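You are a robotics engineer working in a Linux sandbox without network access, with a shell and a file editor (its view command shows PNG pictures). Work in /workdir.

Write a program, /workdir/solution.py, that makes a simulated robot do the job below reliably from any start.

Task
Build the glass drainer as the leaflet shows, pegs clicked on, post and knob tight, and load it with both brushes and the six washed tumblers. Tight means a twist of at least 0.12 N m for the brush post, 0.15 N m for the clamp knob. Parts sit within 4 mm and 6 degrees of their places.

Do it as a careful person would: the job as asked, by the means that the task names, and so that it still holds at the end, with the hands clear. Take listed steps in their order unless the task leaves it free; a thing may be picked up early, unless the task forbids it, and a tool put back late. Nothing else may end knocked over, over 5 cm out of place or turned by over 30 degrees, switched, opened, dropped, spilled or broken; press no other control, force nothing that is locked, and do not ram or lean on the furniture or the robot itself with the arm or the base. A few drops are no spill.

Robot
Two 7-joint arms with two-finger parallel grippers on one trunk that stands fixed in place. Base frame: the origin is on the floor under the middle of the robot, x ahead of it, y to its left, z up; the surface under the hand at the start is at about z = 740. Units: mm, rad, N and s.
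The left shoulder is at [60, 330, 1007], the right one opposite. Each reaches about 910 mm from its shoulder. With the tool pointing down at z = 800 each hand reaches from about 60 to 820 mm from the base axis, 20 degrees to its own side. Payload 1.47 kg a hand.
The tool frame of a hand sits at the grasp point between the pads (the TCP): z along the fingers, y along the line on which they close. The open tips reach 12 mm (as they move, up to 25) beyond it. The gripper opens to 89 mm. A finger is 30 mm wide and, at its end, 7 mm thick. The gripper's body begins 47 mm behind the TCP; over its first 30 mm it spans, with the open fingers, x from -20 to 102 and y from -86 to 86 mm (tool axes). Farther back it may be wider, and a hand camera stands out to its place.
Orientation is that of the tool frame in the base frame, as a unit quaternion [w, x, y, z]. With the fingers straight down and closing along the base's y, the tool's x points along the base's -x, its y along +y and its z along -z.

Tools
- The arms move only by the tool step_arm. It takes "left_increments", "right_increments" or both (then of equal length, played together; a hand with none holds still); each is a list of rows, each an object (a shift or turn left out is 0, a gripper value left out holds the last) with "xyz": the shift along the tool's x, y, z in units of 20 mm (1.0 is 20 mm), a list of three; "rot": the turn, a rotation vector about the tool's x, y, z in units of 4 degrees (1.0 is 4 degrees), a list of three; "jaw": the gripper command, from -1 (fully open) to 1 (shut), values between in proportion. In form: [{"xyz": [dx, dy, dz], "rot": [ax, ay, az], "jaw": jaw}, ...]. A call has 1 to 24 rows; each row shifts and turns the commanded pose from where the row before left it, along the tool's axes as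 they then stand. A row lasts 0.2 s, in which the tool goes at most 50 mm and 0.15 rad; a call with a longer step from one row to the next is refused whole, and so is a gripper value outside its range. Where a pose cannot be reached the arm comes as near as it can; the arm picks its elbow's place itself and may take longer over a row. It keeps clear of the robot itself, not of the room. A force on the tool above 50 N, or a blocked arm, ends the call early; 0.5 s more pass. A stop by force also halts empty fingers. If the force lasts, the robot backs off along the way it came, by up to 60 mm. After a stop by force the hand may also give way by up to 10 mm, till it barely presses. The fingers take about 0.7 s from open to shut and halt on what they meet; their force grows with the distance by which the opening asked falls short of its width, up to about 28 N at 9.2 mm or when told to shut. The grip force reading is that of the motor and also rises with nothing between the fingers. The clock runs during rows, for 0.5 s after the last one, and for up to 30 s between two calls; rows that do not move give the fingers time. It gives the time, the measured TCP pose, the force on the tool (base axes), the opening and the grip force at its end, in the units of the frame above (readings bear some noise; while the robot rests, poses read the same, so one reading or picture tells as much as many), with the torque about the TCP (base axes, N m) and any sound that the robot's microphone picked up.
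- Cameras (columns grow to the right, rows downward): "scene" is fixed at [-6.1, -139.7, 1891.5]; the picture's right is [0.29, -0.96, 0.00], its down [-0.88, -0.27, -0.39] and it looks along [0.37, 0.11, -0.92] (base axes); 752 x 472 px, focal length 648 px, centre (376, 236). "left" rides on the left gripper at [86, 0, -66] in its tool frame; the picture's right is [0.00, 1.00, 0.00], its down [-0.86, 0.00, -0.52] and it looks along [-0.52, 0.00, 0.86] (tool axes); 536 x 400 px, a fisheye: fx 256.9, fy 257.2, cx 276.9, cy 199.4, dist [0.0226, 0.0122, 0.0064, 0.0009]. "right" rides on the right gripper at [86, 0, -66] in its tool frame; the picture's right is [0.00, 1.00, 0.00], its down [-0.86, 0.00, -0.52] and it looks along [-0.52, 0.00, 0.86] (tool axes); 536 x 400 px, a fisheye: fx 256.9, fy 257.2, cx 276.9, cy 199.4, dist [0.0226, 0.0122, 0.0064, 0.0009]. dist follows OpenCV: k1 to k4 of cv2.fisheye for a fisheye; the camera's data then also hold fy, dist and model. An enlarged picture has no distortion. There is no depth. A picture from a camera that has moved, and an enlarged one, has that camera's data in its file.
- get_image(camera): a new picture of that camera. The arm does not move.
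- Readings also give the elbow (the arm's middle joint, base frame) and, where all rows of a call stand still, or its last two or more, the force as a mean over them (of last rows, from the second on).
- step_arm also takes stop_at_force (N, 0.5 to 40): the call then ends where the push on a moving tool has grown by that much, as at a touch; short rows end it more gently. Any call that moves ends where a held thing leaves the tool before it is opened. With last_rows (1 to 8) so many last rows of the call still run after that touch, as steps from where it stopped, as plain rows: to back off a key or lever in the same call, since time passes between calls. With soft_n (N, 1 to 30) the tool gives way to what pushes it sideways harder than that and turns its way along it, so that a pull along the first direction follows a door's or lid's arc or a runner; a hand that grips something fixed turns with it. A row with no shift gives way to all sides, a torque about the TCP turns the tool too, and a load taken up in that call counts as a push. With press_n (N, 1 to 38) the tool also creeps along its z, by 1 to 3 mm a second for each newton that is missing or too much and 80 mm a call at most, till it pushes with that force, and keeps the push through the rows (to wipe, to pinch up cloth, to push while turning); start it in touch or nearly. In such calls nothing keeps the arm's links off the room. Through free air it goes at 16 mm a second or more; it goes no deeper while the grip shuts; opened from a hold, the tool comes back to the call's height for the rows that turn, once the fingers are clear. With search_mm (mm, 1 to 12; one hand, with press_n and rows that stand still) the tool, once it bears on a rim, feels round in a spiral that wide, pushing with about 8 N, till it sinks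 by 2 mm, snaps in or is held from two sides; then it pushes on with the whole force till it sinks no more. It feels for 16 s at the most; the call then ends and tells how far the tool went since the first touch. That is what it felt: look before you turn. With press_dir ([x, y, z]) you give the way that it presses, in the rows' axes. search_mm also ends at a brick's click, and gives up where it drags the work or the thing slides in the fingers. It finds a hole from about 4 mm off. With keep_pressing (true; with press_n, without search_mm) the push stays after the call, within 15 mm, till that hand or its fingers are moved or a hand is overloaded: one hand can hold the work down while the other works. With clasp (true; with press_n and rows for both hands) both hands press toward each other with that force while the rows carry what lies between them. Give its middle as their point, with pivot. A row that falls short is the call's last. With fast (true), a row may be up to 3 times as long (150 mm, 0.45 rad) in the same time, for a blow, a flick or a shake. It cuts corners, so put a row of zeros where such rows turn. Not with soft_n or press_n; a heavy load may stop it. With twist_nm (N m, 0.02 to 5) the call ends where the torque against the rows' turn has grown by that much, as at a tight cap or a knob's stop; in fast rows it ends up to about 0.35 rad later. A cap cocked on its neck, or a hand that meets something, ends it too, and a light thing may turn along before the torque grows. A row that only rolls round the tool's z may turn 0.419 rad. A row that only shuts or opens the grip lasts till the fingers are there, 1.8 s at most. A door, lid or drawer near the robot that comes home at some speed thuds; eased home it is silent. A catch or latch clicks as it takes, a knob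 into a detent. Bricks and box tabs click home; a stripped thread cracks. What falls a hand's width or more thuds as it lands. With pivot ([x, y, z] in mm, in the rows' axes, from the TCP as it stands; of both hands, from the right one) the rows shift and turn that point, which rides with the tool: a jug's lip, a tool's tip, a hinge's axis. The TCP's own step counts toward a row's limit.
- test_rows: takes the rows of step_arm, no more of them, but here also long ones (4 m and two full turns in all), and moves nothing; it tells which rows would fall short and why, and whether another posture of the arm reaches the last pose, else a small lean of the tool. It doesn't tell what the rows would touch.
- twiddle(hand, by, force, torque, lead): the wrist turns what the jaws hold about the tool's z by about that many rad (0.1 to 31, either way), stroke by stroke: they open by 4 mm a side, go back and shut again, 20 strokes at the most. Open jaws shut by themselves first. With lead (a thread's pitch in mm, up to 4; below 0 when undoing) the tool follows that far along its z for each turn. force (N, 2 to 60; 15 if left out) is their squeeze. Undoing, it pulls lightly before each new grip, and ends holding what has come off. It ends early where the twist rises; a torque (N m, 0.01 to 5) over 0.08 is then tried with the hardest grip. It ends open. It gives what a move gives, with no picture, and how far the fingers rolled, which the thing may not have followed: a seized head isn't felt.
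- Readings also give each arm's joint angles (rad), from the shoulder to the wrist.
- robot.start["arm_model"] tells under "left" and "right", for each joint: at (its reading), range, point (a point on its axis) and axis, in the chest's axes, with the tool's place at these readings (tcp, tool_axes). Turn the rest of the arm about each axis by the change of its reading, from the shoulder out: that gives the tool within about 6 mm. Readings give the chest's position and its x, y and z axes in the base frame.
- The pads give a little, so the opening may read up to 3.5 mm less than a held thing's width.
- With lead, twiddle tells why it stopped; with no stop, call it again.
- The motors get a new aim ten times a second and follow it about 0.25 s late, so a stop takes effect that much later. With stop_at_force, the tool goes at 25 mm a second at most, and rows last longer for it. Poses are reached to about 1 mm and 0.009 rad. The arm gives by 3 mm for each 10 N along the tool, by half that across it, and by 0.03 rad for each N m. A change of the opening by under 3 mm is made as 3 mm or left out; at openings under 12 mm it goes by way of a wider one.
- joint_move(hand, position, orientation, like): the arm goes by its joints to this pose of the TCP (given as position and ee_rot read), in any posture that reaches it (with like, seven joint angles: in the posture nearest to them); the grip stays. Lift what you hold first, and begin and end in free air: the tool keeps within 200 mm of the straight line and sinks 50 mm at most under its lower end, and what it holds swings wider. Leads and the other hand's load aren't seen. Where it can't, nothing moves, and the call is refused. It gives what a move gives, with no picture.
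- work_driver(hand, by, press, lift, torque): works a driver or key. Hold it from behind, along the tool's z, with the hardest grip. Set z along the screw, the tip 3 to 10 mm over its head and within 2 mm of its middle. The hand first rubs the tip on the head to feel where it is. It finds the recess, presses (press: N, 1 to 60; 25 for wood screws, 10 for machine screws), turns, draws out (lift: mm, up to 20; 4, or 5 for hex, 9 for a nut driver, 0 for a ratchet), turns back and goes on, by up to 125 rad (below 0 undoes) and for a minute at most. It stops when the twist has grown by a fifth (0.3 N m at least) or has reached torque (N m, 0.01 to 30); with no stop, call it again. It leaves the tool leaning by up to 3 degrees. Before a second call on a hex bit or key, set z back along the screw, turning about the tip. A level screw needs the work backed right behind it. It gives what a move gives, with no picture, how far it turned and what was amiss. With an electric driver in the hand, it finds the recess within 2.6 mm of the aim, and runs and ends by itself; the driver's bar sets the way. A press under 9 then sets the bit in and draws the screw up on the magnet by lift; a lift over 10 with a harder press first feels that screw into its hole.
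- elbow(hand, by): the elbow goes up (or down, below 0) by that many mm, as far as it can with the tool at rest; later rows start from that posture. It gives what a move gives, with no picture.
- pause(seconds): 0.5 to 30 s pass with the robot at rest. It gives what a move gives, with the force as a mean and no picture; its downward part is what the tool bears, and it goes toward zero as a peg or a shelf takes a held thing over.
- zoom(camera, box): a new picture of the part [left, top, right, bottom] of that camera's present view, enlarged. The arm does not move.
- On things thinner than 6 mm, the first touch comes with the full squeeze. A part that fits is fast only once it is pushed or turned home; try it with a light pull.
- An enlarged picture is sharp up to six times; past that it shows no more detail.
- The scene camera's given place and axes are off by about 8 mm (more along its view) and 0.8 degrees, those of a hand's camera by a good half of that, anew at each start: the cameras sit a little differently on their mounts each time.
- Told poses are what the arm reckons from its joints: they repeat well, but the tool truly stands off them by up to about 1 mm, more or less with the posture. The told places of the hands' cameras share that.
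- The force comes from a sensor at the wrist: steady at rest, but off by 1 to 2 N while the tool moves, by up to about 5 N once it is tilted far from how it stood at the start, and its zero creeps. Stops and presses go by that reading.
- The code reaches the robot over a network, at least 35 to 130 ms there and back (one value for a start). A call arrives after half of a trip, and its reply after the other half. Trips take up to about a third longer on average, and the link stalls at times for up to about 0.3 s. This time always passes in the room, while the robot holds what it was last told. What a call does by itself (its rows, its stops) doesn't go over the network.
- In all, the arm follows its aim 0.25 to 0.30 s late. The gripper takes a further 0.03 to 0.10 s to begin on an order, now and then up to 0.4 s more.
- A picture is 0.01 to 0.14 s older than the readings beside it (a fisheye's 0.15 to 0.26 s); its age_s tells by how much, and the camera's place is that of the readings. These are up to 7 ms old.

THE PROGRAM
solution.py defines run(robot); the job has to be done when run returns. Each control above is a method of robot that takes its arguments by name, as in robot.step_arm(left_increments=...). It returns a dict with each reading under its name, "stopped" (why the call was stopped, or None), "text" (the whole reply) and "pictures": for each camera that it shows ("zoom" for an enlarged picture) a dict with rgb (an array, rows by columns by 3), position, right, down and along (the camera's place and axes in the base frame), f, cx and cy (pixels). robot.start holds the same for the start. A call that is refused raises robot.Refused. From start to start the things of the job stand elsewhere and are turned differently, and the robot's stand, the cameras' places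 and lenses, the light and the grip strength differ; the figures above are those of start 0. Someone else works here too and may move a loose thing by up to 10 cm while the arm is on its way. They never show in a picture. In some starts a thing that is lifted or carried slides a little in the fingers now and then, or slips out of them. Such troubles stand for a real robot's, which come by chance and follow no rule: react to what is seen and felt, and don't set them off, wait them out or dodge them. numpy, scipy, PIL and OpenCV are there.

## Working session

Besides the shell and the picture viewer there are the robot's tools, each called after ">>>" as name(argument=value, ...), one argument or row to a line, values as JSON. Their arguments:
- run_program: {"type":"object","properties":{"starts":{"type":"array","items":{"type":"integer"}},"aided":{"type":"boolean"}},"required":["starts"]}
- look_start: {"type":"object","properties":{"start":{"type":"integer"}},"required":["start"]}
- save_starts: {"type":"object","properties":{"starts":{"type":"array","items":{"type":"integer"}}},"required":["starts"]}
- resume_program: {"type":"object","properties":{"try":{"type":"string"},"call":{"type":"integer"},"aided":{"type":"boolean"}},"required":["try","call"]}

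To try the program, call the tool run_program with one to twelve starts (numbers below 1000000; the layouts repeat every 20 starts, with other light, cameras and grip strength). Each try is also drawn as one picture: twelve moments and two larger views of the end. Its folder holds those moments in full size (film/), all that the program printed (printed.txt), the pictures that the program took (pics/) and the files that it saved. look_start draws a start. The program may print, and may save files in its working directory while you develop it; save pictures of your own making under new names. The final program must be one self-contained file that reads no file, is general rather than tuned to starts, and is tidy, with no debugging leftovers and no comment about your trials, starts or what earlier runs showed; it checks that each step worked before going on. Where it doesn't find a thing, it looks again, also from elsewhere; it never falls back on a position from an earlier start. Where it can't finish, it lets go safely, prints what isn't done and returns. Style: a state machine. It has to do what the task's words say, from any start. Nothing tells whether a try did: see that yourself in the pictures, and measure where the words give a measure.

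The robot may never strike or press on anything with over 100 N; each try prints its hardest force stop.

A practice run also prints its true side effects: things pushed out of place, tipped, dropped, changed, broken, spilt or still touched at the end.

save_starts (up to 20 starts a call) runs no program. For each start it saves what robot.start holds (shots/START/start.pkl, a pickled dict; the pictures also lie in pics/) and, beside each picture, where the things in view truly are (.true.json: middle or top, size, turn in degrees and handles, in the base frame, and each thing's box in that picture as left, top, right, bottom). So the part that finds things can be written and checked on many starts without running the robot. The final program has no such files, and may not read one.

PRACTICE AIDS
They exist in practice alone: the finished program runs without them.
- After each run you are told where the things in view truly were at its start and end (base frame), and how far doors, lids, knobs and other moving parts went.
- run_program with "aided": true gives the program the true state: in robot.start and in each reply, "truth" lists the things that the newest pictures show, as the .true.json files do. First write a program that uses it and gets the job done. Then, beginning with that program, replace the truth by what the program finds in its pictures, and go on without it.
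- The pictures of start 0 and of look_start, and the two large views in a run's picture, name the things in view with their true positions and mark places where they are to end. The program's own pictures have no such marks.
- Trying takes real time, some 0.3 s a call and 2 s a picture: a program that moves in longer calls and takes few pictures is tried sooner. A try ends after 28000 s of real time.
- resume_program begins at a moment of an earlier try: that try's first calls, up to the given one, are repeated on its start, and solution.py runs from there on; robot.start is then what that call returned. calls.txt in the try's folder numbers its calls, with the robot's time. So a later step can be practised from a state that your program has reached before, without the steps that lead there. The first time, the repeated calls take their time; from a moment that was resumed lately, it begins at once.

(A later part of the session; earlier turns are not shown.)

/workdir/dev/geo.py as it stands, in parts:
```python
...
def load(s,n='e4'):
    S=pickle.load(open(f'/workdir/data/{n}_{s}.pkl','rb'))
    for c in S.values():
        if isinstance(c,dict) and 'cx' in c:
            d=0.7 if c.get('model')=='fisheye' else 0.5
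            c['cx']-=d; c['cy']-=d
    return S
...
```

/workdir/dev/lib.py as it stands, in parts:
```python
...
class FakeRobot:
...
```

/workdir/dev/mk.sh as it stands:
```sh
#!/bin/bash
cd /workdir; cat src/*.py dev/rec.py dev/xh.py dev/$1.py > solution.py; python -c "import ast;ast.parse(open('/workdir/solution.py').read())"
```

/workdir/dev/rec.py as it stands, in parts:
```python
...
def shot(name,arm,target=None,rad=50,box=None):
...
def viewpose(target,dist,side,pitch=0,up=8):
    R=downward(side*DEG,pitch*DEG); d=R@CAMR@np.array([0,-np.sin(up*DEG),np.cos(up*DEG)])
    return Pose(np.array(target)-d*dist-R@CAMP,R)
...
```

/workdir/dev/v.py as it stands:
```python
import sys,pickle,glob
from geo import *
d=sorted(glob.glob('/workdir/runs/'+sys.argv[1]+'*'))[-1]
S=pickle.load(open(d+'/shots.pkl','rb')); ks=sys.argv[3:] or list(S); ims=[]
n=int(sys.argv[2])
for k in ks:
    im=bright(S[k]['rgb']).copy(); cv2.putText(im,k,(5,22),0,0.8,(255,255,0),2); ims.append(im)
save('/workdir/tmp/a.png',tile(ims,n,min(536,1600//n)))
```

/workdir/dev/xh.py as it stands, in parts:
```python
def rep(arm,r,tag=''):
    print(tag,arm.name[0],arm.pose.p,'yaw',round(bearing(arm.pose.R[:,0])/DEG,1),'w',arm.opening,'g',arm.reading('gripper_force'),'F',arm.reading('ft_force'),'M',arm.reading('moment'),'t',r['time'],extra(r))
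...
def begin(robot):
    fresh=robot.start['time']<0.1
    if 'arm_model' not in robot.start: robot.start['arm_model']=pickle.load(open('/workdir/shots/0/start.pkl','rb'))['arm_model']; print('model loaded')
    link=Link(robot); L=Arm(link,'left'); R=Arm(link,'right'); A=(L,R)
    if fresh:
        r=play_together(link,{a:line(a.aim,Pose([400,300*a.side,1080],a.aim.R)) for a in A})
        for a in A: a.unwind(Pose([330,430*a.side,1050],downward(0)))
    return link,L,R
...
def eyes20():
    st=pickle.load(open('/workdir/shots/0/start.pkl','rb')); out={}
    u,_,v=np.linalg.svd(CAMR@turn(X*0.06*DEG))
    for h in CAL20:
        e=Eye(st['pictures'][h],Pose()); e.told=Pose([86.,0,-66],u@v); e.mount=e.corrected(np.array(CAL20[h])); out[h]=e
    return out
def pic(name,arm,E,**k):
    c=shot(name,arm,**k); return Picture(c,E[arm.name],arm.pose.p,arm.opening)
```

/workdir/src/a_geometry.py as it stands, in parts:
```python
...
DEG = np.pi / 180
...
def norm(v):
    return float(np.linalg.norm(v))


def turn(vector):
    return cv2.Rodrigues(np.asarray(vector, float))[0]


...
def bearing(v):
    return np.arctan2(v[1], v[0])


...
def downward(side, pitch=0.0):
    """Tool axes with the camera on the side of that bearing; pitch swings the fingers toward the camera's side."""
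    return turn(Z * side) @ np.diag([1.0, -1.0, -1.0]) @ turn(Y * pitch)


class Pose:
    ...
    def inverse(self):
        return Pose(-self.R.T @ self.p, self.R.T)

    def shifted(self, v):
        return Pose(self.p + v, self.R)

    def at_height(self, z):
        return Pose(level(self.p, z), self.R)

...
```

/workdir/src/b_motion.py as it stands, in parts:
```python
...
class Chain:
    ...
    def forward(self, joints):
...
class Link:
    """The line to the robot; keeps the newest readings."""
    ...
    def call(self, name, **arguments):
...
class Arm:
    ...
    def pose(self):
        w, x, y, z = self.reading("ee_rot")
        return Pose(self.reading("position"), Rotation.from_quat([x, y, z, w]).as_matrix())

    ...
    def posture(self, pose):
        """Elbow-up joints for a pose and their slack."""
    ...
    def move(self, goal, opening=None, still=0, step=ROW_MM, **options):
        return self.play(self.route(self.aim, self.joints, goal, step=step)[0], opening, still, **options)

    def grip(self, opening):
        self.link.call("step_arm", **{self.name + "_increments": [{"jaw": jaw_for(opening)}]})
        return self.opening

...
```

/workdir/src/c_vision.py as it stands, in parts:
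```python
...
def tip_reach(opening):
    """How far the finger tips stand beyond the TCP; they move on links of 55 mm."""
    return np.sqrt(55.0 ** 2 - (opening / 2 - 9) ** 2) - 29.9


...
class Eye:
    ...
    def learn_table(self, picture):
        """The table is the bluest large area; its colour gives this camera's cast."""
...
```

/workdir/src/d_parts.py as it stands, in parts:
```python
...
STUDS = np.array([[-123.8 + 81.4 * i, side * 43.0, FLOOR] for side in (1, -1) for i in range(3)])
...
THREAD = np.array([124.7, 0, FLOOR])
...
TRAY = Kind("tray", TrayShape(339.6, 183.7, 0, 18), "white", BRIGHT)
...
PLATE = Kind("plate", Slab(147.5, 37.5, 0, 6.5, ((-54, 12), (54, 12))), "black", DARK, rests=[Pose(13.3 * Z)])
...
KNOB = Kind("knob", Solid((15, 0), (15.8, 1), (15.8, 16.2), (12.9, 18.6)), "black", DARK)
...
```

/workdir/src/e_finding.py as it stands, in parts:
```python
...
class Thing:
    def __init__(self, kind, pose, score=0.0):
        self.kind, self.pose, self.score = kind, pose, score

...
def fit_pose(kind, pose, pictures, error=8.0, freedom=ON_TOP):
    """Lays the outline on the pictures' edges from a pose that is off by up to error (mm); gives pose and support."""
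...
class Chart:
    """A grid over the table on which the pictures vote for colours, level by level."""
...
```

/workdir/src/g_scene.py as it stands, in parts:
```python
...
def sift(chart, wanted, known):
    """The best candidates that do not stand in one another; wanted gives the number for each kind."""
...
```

View /workdir/tmp/a.png

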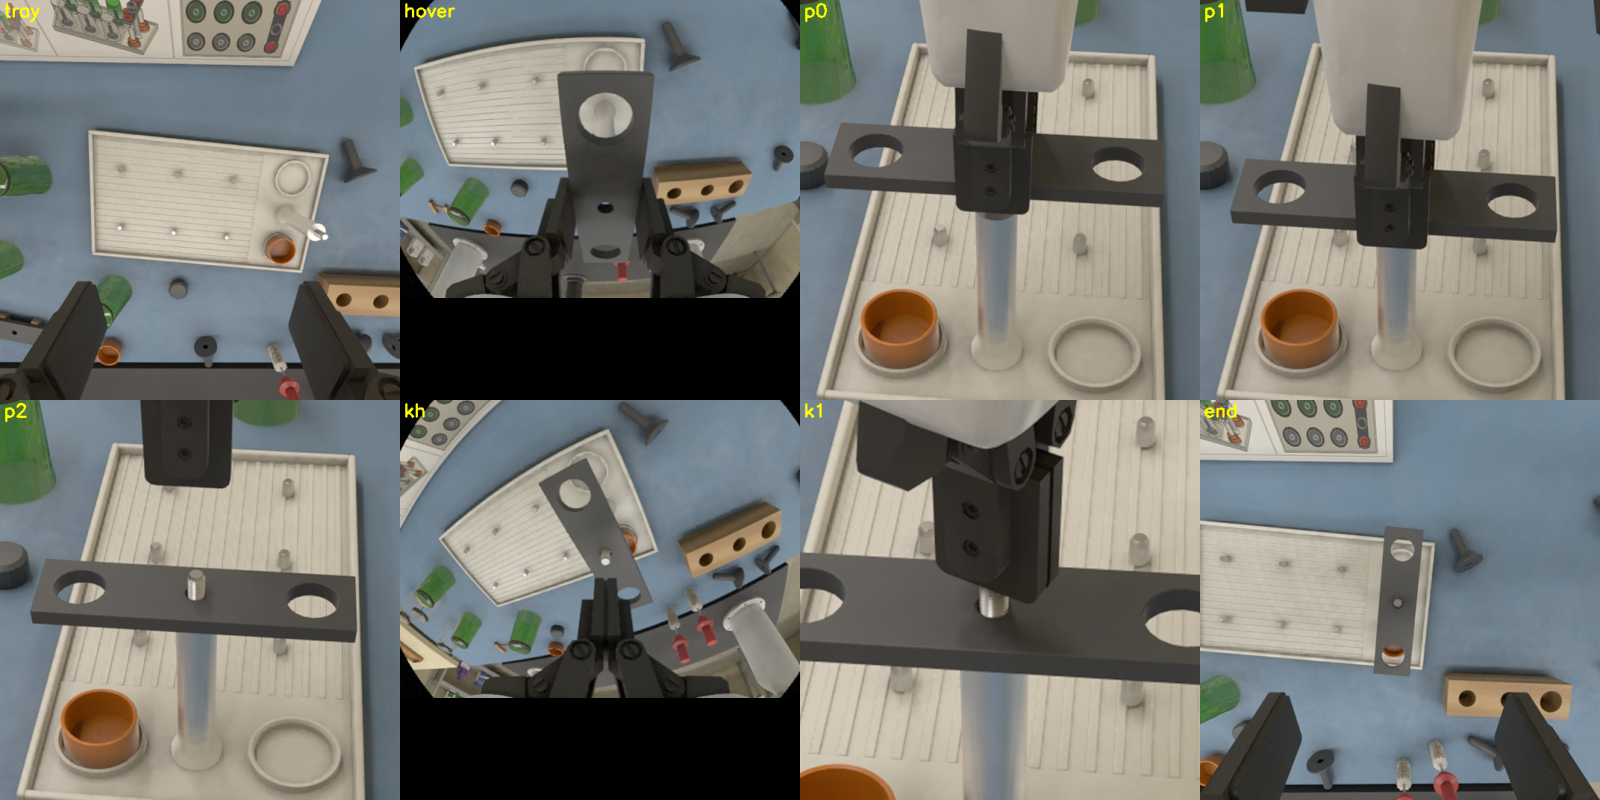

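```bash
cd /workdir; cat > dev/x4.py <<'E'
def look(a,E,kind,p0,name):
    p=pic(name,a,E); E[a.name].learn_table(p) if E[a.name].table is None else 0
    C=Chart([p],740,p0[:2]-150,p0[:2]+150,3); F=sift(C,{kind:1},[]); print(name,[(t.pose.p,t.score,t.support) for t in F]); return F[0].pose
def main(robot):
    link,L,R=begin(robot); E=eyes20(); T=Pose([480.64,-26.65,740],turn(Z*-95.137*DEG)); top=T(THREAD)+105.9*Z
    k=np.array([338.7,15.8,740]); G=Pose(k+(6+tip_reach(31))*Z,downward(0))
    L.move(G.at_height(960)); look(L,E,KNOB,k,'a'); L.move(G.at_height(880),opening=89); k=look(L,E,KNOB,k,'b').p
    G=Pose(k+(6+tip_reach(31))*Z,downward(60*DEG)); L.move(G.at_height(880),opening=52);  k=look(L,E,KNOB,k,'c').p; G=Pose(k+(6+tip_reach(31))*Z,G.R)
    L.move(G,step=25); L.grip(0); rep(L,link.readings,'knob'); L.move(G.at_height(960))
    G2=Pose(top+(19.1+6+tip_reach(31))*Z,downward(-30*DEG)); L.move(G2.shifted(30*Z)); shot('kh',L); L.move(G2.shifted(3*Z)); shot('k0',R,top+10*Z,40)
    r=L.move(G2.shifted(-15*Z),stop_at_force=3); rep(L,r,'touch'); print(G2.p); shot('k1',R,top+10*Z,40)
    for i in range(3):
        r=link.call('twiddle',hand='left',by=20,torque=0.22,lead=1.25,force=20); L.aim=L.pose; rep(L,r,'tw'); shot(f'tw{i}',R,top,90)
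        if 'rose' in r['text']: break
    L.move(L.pose.shifted(90*Z),opening=89); L.move(viewpose(top,260,0,25)); p=pic('end',L,E,box=[120,20,434,334])
    P1=Pose(top,T.R@turn(Z*np.pi/2))
    q,sup=fit_pose(PLATE,P1,[p],8); print('plate',q.p,bearing(q.R[:,0])/DEG,sup,'was',bearing(P1.R[:,0])/DEG)
    T,sup=fit_pose(TRAY,T,[p],10); print('tray',T.p,bearing(T.R[:,0])/DEG,sup)
E
sed -i 's/def __init__(self, kind, pose, score=0.0):/def __init__(self, kind, pose, score=0.0, support=0.0):/; s/self.kind, self.pose, self.score = kind, pose, score/self.kind, self.pose, self.score, self.support = kind, pose, score, support/' src/e_finding.py; dev/mk.sh x4
```

```text
(no output)
```

>>> resume_program(
  try="016_start20",
  call=68,
)

```text
start 20: the program ran to its end; ended at 269 s after 34 calls; force stops 0; side effects: none; picture: runs/017_start20/film.png
truly, at the start (base frame, mm): 
truly, at the end (base frame, mm): 
a [(array([338.51,  16.05, 740.  ]), np.float32(0.92150843), 1.0)]
b [(array([338.72,  16.27, 740.  ]), np.float32(0.8520832), 1.0)]
c [(array([338.56,  15.88, 740.  ]), np.float32(0.9041561), 1.0)]
knob l [337.8  15.8 771.2] yaw 60.4 w 0.0 g 19.4 F [ 0.1 -0.1 -0.2] M [ 0.02  0.01 -0.01] t 240.7 []
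touch l [ 470.  -150.8  900. ] yaw -29.9 w 0.0 g 19.0 F [-0.1  0.   0.5] M [ 0.03  0.01 -0.01] t 252.1 ["stopped in row 1 (left hand): the force on the tool changed by as much as was asked; the commanded pose now lies on the row's line, as far along as the tool got"]
[ 469.47 -150.85  906.51]
tw l [ 470.  -150.8  900. ] yaw -29.9 w 0.0 g 19.3 F [ 0.2 -0.2 -0.1] M [ 0.03  0.03 -0.01] t 255.7 ['fingers rolled: 0.0', 'strokes: 0', 'stopped: the jaws are shut, and hold nothing']
tw l [ 470.  -150.8  900. ] yaw -29.9 w 0.0 g 20.0 F [ 0.  -0.2 -0.1] M [ 0.03  0.   -0.01] t 259.3 ['fingers rolled: 0.0', 'strokes: 0', 'stopped: the jaws are shut, and hold nothing']
tw l [ 470.  -150.8  900. ] yaw -29.9 w 0.0 g 19.4 F [ 0.2 -0.2 -0.1] M [ 0.02  0.02 -0.01] t 262.9 ['fingers rolled: 0.0', 'strokes: 0', 'stopped: the jaws are shut, and hold nothing']
plate [ 468.85 -150.66  856.7 ] -4.92065015054582 0.9125 was -5.137000000000005
tray [480.53 -26.36 740.  ] -95.16472113286288 0.9010989010989011
```

```bash
cd /workdir; python - <<'E'
s=open('dev/x4.py').read()
a=s.index("    L.move(G.at_height(960)); look"); b=s.index("    G2=Pose(top")
s=s[:a]+'''    for i in range(3):
        L.move(G.at_height(940),opening=89); k=look(L,E,KNOB,k,'a').p; G=Pose(k+(6+tip_reach(31))*Z,downward(0))
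        L.move(G.at_height(880),opening=52); L.move(G,step=25); L.grip(0); rep(L,link.readings,'knob')
        if L.opening>20: break
    L.move(G.at_height(960))
'''+s[b:]
open('dev/x4.py','w').write(s)
E
dev/mk.sh x4
```

```text
(no output)
```

>>> resume_program(
  try="016_start20",
  call=68,
)

```text
start 20: the program ran to its end; ended at 419 s after 35 calls; force stops 0; side effects: none; picture: runs/018_start20/film.png
truly, at the start (base frame, mm): 
truly, at the end (base frame, mm): 
a [(array([338.51,  16.1 , 740.  ]), np.float32(0.88793546), 1.0)]
knob l [337.7  15.8 771.2] yaw 0.2 w 0.0 g 20.1 F [0.2 0.  0. ] M [ 0.01  0.02 -0.01] t 234.4 []
a [(array([273.66,  88.95, 740.  ]), np.float32(0.8885646), 1.0)]
knob l [273.1  88.  771.4] yaw 0.2 w 32.0 g 25.1 F [ 0.2 -0.2  0. ] M [0.03 0.02 0.  ] t 242.9 []
touch l [ 469.3 -150.9  903.7] yaw -29.9 w 32.0 g 25.3 F [ 0.1 -0.2  0.1] M [ 0.03 -0.01 -0.01] t 253.1 ["stopped in row 1 (left hand): the force on the tool changed by as much as was asked; the commanded pose now lies on the row's line, as far along as the tool got"]
[ 469.47 -150.85  906.51]
tw l [ 469.6 -150.6  900.5] yaw 139.8 w 47.9 g 0.0 F [ 0.  -0.2  0.1] M [0.02 0.   0.  ] t 318.8 ['fingers rolled: 19.024', 'strokes: 7']
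tw l [ 469.8 -150.1  899.2] yaw 139.4 w 47.9 g 0.0 F [ 0.  -0.3 -0.3] M [ 0.04 -0.02  0.01] t 382.4 ['fingers rolled: 15.708', 'strokes: 6']
tw l [ 470.  -149.9  899.5] yaw -170.0 w 47.9 g 0.1 F [ 0.1 -0.2 -0.3] M [0.03 0.   0.01] t 409.4 ['fingers rolled: 2.426', 'strokes: 3', 'stopped: the twist at the wrist rose to the torque asked for']
plate [ 469.29 -150.66  856.7 ] -4.4401439484376315 0.9375 was -5.137000000000005
tray [480.84 -26.2  740.  ] -95.07189501823976 0.9
```

```bash
cd /workdir/dev; python v.py 018 4 kh k0 k1 tw0 tw1 tw2 end; grep twiddle ../runs/018*/calls.txt; ls ../runs/018*
```

```text
35 115.6 s twiddle
38 156.2 s twiddle
41 180.9 s twiddle
91 318.8 s twiddle
94 382.4 s twiddle
97 409.4 s twiddle
calls.txt
film
film.png
pics
printed.txt
shots.pkl
solution.py
```

View /workdir/tmp/a.png

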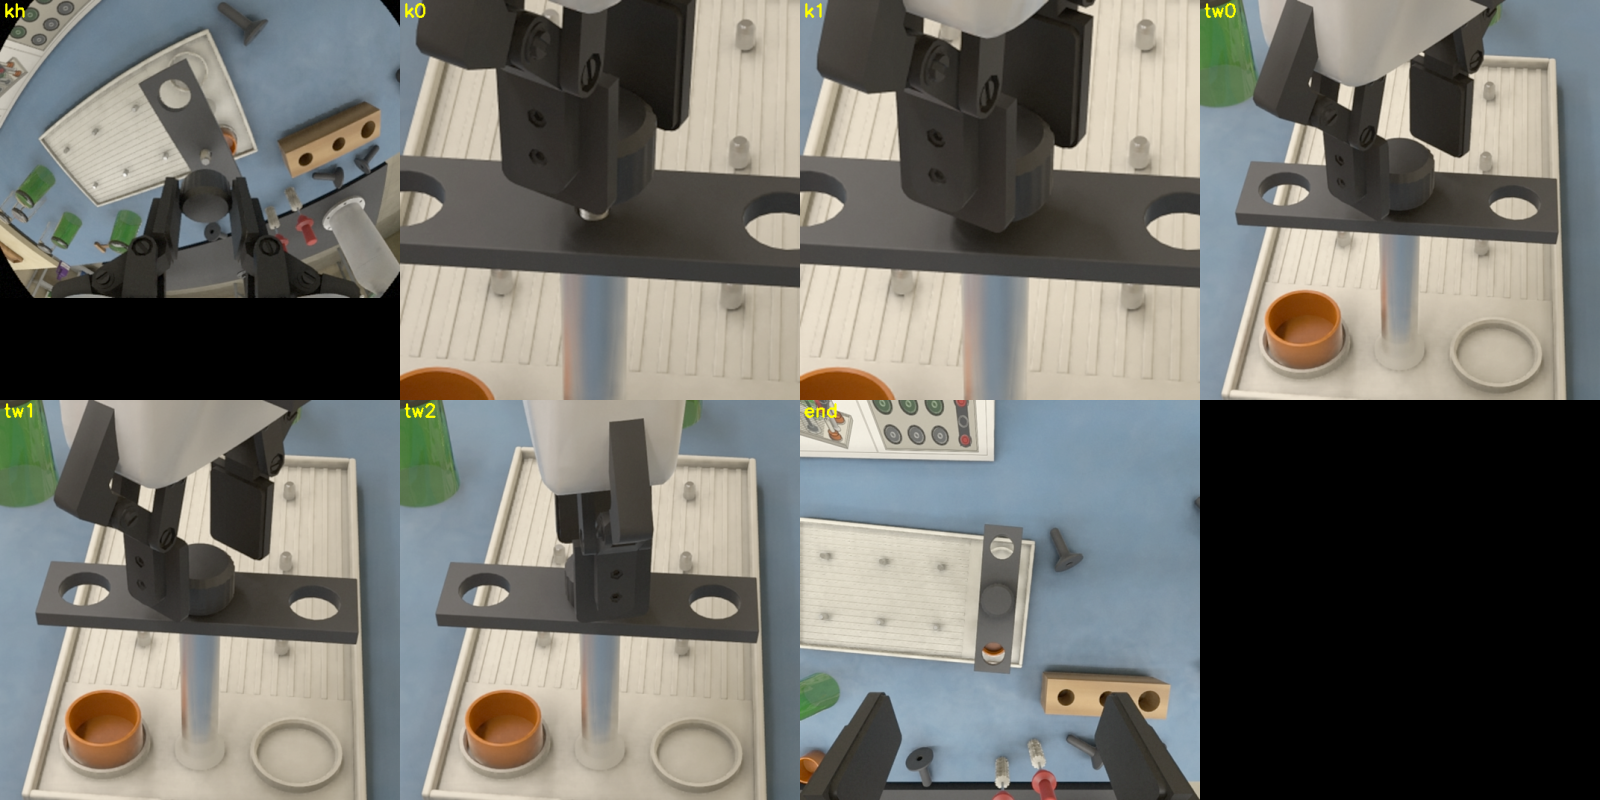

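```bash
cd /workdir/dev; python - <<'E'
from lib import *
link=Link(FakeRobot(0)); a=Arm(link,'left')
for pitch in (0,60):
    q,s=a.posture(Pose([500,330,800],downward(0,pitch*DEG))); T,p,ax=a.chain.forward(q); print(q,s); print(np.c_[p,ax,T.inverse()(p)])
for s in range(20):
    F=pickle.load(open(f'../data/f7_{s}.pkl','rb')); T=Pose(*F[0][1:])
    d=lambda p:np.array([norm(p[:2]-[60,330]),norm(p[:2]-[60,-330])]).astype(int)
    g=lambda n:[np.array(p) for k,p,R in F if k==n]
    far=max(F[2:],key=lambda f:d(f[1]).min())
    print(s,'thread',d(T(THREAD)),'post',d(g('post')[0]),'knob',d(g('knob')[0]),'plate',d(g('plate')[0]),'studs',np.max([d(x) for x in T(STUDS)],0),'far',far[0][:5],d(far[1]).min(),'near',min(d(f[1]).min() for f in F[2:]),'upright pegs',sum(R[2,2]>.9 for k,p,R in F if k=='peg'))
E
```

```text
[-0.    0.19 -0.    2.35 -0.    0.6  -0.  ] 0.806258858202245
[[  60.17  329.89 1007.      0.      0.     -1.   -439.82    0.13 -207.  ]
 [  60.17  329.89 1007.     -0.      1.      0.   -439.82    0.13 -207.  ]
 [ 114.55  329.86 1294.94   -0.19   -0.     -0.98 -385.44    0.16 -494.95]
 [ 166.13  329.9  1285.18   -0.      1.      0.   -333.86    0.12 -485.2 ]
 [ 423.95  329.98 1046.81   -0.57   -0.      0.82  -76.04    0.03 -246.81]
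 [ 423.95  329.98 1046.81   -0.      1.      0.    -76.04    0.03 -246.81]
 [ 499.98  330.01  949.82   -0.     -0.      1.     -0.     -0.01 -149.81]]
[ 0.    0.66 -0.    2.8  -0.   -1.36  0.  ] 0.2964880494151032
[[  60.17  329.89 1007.      0.      0.     -1.    -40.65    0.13 -484.42]
 [  60.17  329.89 1007.      0.      1.      0.    -40.65    0.13 -484.42]
 [ 238.89  329.72 1239.22   -0.61    0.     -0.79  249.82    0.3  -445.75]
 [ 280.48  329.78 1207.19   -0.      1.      0.    242.88    0.23 -393.72]
 [ 248.24  330.04  857.55    0.31   -0.      0.95  -76.04   -0.02 -246.81]
 [ 248.24  330.04  857.55    0.      1.      0.    -76.04   -0.02 -246.81]
 [ 370.26  330.01  874.9    -0.87   -0.      0.5    -0.     -0.01 -149.81]]
0 thread [631 461] post [749 274] knob [419 444] plate [870 906] studs [608 645] far plate 870 near 182 upright pegs 0
1 thread [680 466] post [812 355] knob [605 299] plate [245 649] studs [654 633] far green 616 near 245 upright pegs 0
2 thread [596 491] post [751 354] knob [248 626] plate [283 759] studs [570 673] far peg 638 near 231 upright pegs 0
3 thread [738 561] post [871 417] knob [410 502] plate [384 722] studs [717 709] far peg 743 near 334 upright pegs 0
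4 thread [643 480] post [780 362] knob [261 577] plate [254 697] studs [613 648] far peg 671 near 245 upright pegs 0
5 thread [757 570] post [910 464] knob [448 537] plate [346 689] studs [725 691] far cup 737 near 331 upright pegs 0
6 thread [454 541] post [805 292] knob [567 778] plate [224 644] studs [679 534] far knob 567 near 197 upright pegs 0
7 thread [673 534] post [794 379] knob [509 380] plate [346 677] studs [654 703] far peg 751 near 310 upright pegs 0
8 thread [674 597] post [757 417] knob [377 842] plate [407 771] studs [664 770] far peg 756 near 365 upright pegs 0
9 thread [627 538] post [747 370] knob [372 449] plate [333 717] studs [611 720] far peg 757 near 288 upright pegs 0
10 thread [649 543] post [761 407] knob [317 701] plate [396 811] studs [640 731] far peg 773 near 317 upright pegs 0
11 thread [578 558] post [727 356] knob [338 640] plate [298 734] studs [570 757] far peg 761 near 298 upright pegs 0
12 thread [464 553] post [826 361] knob [580 287] plate [241 677] studs [668 531] far brush 558 near 197 upright pegs 0
13 thread [731 547] post [858 433] knob [423 517] plate [395 730] studs [697 673] far peg 778 near 343 upright pegs 0
14 thread [525 425] post [740 271] knob [210 582] plate [244 743] studs [506 647] far peg 596 near 210 upright pegs 0
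15 thread [622 753] post [830 444] knob [491 614] plate [423 738] studs [767 736] far peg 864 near 354 upright pegs 0
16 thread [669 466] post [815 332] knob [417 476] plate [329 680] studs [639 629] far peg 692 near 219 upright pegs 0
17 thread [634 426] post [779 292] knob [540 303] plate [211 602] studs [599 597] far green 615 near 211 upright pegs 0
18 thread [412 675] post [679 326] knob [263 829] plate [338 847] studs [611 664] far clear 632 near 243 upright pegs 0
19 thread [646 619] post [733 396] knob [436 630] plate [398 805] studs [642 803] far peg 799 near 327 upright pegs 0
```

```bash
cd /workdir && ls -la . src dev data | head -150 && wc -l src/*.py
```

```text
.:
total 84
drwxr-xr-x 10 agent agent  4096 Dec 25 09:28 .
drwxr-xr-x 22 root  root   4096 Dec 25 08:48 ..
drwxr-xr-x  2 agent agent  4096 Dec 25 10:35 data
drwxr-xr-x  2 agent agent  4096 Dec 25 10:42 dev
drwxr-xr-x  2 agent agent  4096 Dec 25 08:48 pics
drwxr-xr-x 55 agent agent  4096 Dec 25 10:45 runs
drwxr-xr-x 22 agent agent  4096 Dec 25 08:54 shots
-rw-r--r--  1 agent agent 44336 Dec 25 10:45 solution.py
drwxr-xr-x  2 agent agent  4096 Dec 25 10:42 src
drwxr-xr-x  3 agent agent  4096 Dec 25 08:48 start0
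drwxr-xr-x  2 agent agent  4096 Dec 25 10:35 tmp

data:
total 168488
drwxr-xr-x  2 agent agent    4096 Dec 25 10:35 .
drwxr-xr-x 10 agent agent    4096 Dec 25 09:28 ..
-rw-r--r--  1 agent agent     775 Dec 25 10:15 c7_0.pkl
-rw-r--r--  1 agent agent     775 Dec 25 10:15 c7_1.pkl
-rw-r--r--  1 agent agent     775 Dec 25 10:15 c7_10.pkl
-rw-r--r--  1 agent agent     775 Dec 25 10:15 c7_11.pkl
-rw-r--r--  1 agent agent     775 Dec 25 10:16 c7_12.pkl
-rw-r--r--  1 agent agent     775 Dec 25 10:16 c7_13.pkl
-rw-r--r--  1 agent agent     775 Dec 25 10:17 c7_14.pkl
-rw-r--r--  1 agent agent     775 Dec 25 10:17 c7_15.pkl
-rw-r--r--  1 agent agent     775 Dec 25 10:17 c7_16.pkl
-rw-r--r--  1 agent agent     775 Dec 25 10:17 c7_17.pkl
-rw-r--r--  1 agent agent     775 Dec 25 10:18 c7_18.pkl
-rw-r--r--  1 agent agent     775 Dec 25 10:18 c7_19.pkl
-rw-r--r--  1 agent agent     775 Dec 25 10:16 c7_2.pkl
-rw-r--r--  1 agent agent     775 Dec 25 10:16 c7_3.pkl
-rw-r--r--  1 agent agent     775 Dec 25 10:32 c7_4.pkl
-rw-r--r--  1 agent agent     775 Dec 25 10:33 c7_5.pkl
-rw-r--r--  1 agent agent     775 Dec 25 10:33 c7_6.pkl
-rw-r--r--  1 agent agent     775 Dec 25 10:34 c7_7.pkl
-rw-r--r--  1 agent agent     775 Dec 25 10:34 c7_8.pkl
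-rw-r--r--  1 agent agent     775 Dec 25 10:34 c7_9.pkl
lrwxrwxrwx  1 agent agent      34 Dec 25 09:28 e4_0.pkl -> /workdir/runs/007_start0/shots.pkl
lrwxrwxrwx  1 agent agent      34 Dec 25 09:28 e4_1.pkl -> /workdir/runs/008_start1/shots.pkl
lrwxrwxrwx  1 agent agent      35 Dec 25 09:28 e4_10.pkl -> /workdir/runs/009_start10/shots.pkl
lrwxrwxrwx  1 agent agent      35 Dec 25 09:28 e4_11.pkl -> /workdir/runs/009_start11/shots.pkl
lrwxrwxrwx  1 agent agent      35 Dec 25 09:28 e4_12.pkl -> /workdir/runs/007_start12/shots.pkl
lrwxrwxrwx  1 agent agent      35 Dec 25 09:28 e4_13.pkl -> /workdir/runs/009_start13/shots.pkl
lrwxrwxrwx  1 agent agent      35 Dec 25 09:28 e4_14.pkl -> /workdir/runs/009_start14/shots.pkl
lrwxrwxrwx  1 agent agent      35 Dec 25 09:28 e4_15.pkl -> /workdir/runs/009_start15/shots.pkl
lrwxrwxrwx  1 agent agent      35 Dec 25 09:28 e4_16.pkl -> /workdir/runs/009_start16/shots.pkl
lrwxrwxrwx  1 agent agent      35 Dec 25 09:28 e4_17.pkl -> /workdir/runs/009_start17/shots.pkl
lrwxrwxrwx  1 agent agent      35 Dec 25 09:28 e4_18.pkl -> /workdir/runs/009_start18/shots.pkl
lrwxrwxrwx  1 agent agent      35 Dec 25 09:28 e4_19.pkl -> /workdir/runs/009_start19/shots.pkl
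lrwxrwxrwx  1 agent agent      34 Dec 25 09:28 e4_2.pkl -> /workdir/runs/008_start2/shots.pkl
lrwxrwxrwx  1 agent agent      34 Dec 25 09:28 e4_3.pkl -> /workdir/runs/008_start3/shots.pkl
lrwxrwxrwx  1 agent agent      34 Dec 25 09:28 e4_4.pkl -> /workdir/runs/008_start4/shots.pkl
lrwxrwxrwx  1 agent agent      34 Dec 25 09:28 e4_5.pkl -> /workdir/runs/008_start5/shots.pkl
lrwxrwxrwx  1 agent agent      34 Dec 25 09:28 e4_6.pkl -> /workdir/runs/008_start6/shots.pkl
lrwxrwxrwx  1 agent agent      34 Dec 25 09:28 e4_7.pkl -> /workdir/runs/008_start7/shots.pkl
lrwxrwxrwx  1 agent agent      34 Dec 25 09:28 e4_8.pkl -> /workdir/runs/008_start8/shots.pkl
lrwxrwxrwx  1 agent agent      34 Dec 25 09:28 e4_9.pkl -> /workdir/runs/008_start9/shots.pkl
lrwxrwxrwx  1 agent agent      34 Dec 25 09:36 e5_0.pkl -> /workdir/runs/010_start0/shots.pkl
lrwxrwxrwx  1 agent agent      35 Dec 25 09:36 e5_20.pkl -> /workdir/runs/010_start20/shots.pkl
lrwxrwxrwx  1 agent agent      35 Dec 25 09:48 e6_20.pkl -> /workdir/runs/011_start20/shots.pkl
-rw-r--r--  1 agent agent 8614110 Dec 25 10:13 e7_0.pkl
-rw-r--r--  1 agent agent 8614115 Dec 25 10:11 e7_1.pkl
-rw-r--r--  1 agent agent 8614129 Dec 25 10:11 e7_10.pkl
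-rw-r--r--  1 agent agent 8614104 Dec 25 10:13 e7_11.pkl
-rw-r--r--  1 agent agent 8614116 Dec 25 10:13 e7_12.pkl
-rw-r--r--  1 agent agent 8614123 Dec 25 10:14 e7_13.pkl
-rw-r--r--  1 agent agent 8614134 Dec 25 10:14 e7_14.pkl
-rw-r--r--  1 agent agent 8614131 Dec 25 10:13 e7_15.pkl
-rw-r--r--  1 agent agent 8614095 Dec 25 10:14 e7_16.pkl
-rw-r--r--  1 agent agent 8614124 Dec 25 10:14 e7_17.pkl
-rw-r--r--  1 agent agent 8614134 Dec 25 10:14 e7_18.pkl
-rw-r--r--  1 agent agent 8614131 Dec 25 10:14 e7_19.pkl
-rw-r--r--  1 agent agent 8614166 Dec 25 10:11 e7_2.pkl
-rw-r--r--  1 agent agent 8614143 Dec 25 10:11 e7_3.pkl
-rw-r--r--  1 agent agent 8614132 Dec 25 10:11 e7_4.pkl
-rw-r--r--  1 agent agent 8614129 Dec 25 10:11 e7_5.pkl
-rw-r--r--  1 agent agent 8614130 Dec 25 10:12 e7_6.pkl
-rw-r--r--  1 agent agent 8614089 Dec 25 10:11 e7_7.pkl
-rw-r--r--  1 agent agent 8614132 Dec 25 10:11 e7_8.pkl
-rw-r--r--  1 agent agent 8614122 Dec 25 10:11 e7_9.pkl
-rw-r--r--  1 agent agent    3803 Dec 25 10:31 f7_0.pkl
-rw-r--r--  1 agent agent    3803 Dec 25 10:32 f7_1.pkl
-rw-r--r--  1 agent agent    3797 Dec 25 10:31 f7_10.pkl
-rw-r--r--  1 agent agent    3797 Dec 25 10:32 f7_11.pkl
-rw-r--r--  1 agent agent    3803 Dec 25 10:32 f7_12.pkl
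-rw-r--r--  1 agent agent    3797 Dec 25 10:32 f7_13.pkl
-rw-r--r--  1 agent agent    3803 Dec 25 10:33 f7_14.pkl
-rw-r--r--  1 agent agent    3797 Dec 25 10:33 f7_15.pkl
-rw-r--r--  1 agent agent    3803 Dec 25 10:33 f7_16.pkl
-rw-r--r--  1 agent agent    3797 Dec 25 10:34 f7_17.pkl
-rw-r--r--  1 agent agent    3803 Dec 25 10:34 f7_18.pkl
-rw-r--r--  1 agent agent    3797 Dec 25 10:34 f7_19.pkl
-rw-r--r--  1 agent agent    3803 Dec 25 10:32 f7_2.pkl
-rw-r--r--  1 agent agent    3803 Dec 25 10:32 f7_3.pkl
-rw-r--r--  1 agent agent    3803 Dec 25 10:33 f7_4.pkl
-rw-r--r--  1 agent agent    3803 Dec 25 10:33 f7_5.pkl
-rw-r--r--  1 agent agent    3803 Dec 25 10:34 f7_6.pkl
-rw-r--r--  1 agent agent    3797 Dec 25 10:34 f7_7.pkl
-rw-r--r--  1 agent agent    3797 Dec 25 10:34 f7_8.pkl
-rw-r--r--  1 agent agent    3797 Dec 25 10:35 f7_9.pkl

dev:
total 652
drwxr-xr-x  2 agent agent   4096 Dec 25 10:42 .
drwxr-xr-x 10 agent agent   4096 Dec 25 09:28 ..
-rw-r--r--  1 agent agent    187 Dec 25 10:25 all20.sh
-rw-r--r--  1 agent agent   1929 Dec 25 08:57 base0.py
-rw-r--r--  1 agent agent   3626 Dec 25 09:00 base1.py
-rw-r--r--  1 agent agent  13133 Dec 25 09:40 cal4.pkl
-rw-r--r--  1 agent agent 145852 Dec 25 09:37 cal5_0.pkl
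-rw-r--r--  1 agent agent 155812 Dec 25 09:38 cal5_20.pkl
-rw-r--r--  1 agent agent   1054 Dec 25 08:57 e1.py
-rw-r--r--  1 agent agent   1429 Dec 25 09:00 e2.py
-rw-r--r--  1 agent agent   1017 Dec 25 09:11 e3.py
-rw-r--r--  1 agent agent   1233 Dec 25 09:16 e4.py
-rw-r--r--  1 agent agent   1573 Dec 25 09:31 e5.py
-rw-r--r--  1 agent agent   1767 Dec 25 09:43 e6.py
-rw-r--r--  1 agent agent   1316 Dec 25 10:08 e7.py
-rw-r--r--  1 agent agent   2195 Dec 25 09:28 geo.py
-rw-r--r--  1 agent agent   1803 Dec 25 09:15 kin0.py
-rw-r--r--  1 agent agent   1780 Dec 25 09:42 lib.py
-rw-r--r--  1 agent agent   2210 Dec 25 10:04 m6.py
-rw-r--r--  1 agent agent   3176 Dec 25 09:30 m_cal.py
-rw-r--r--  1 agent agent    925 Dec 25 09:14 m_chk.py
-rw-r--r--  1 agent agent   2161 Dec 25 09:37 m_fing.py
-rw-r--r--  1 agent agent   4457 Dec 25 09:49 m_parts.py
-rw-r--r--  1 agent agent   2123 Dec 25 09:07 m_tray.py
-rw-r--r--  1 agent agent   1052 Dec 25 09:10 m_tray2.py
-rw-r--r--  1 agent agent   1263 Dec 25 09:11 m_tray3.py
-rw-r--r--  1 agent agent   4832 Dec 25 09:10 meas.py
-rwxr-xr-x  1 agent agent    154 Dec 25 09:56 mk.sh
-rw-r--r--  1 agent agent   1635 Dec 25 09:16 rec.py
-rw-r--r--  1 agent agent    576 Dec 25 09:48 t.py
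-rw-r--r--  1 agent agent   1121 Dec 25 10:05 t1.py
-rw-r--r--  1 agent agent   1599 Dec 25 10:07 t2.py
-rw-r--r--  1 agent agent   1061 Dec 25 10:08 t3.py
-rw-r--r--  1 agent agent   2417 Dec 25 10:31 t4.py
-rw-r--r--  1 agent agent    704 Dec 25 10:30 t5.py
-rw-r--r--  1 agent agent 176579 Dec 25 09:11 tray0.pkl
-rw-r--r--  1 agent agent    360 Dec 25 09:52 v.py
-rw-r--r--  1 agent agent   2413 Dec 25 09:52 x1.py
-rw-r--r--  1 agent agent   1415 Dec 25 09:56 x2.py
-rw-r--r--  1 agent agent   2080 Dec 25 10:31 x3.py
-rw-r--r--  1 agent agent   1543 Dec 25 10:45 x4.py
-rw-r--r--  1 agent agent   1315 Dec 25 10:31 xh.py

src:
total 60
drwxr-xr-x  2 agent agent  4096 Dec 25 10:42 .
   86 src/a_geometry.py
  183 src/b_motion.py
  265 src/c_vision.py
  156 src/d_parts.py
  109 src/e_finding.py
   40 src/f_calibration.py
   34 src/g_scene.py
  873 total
```

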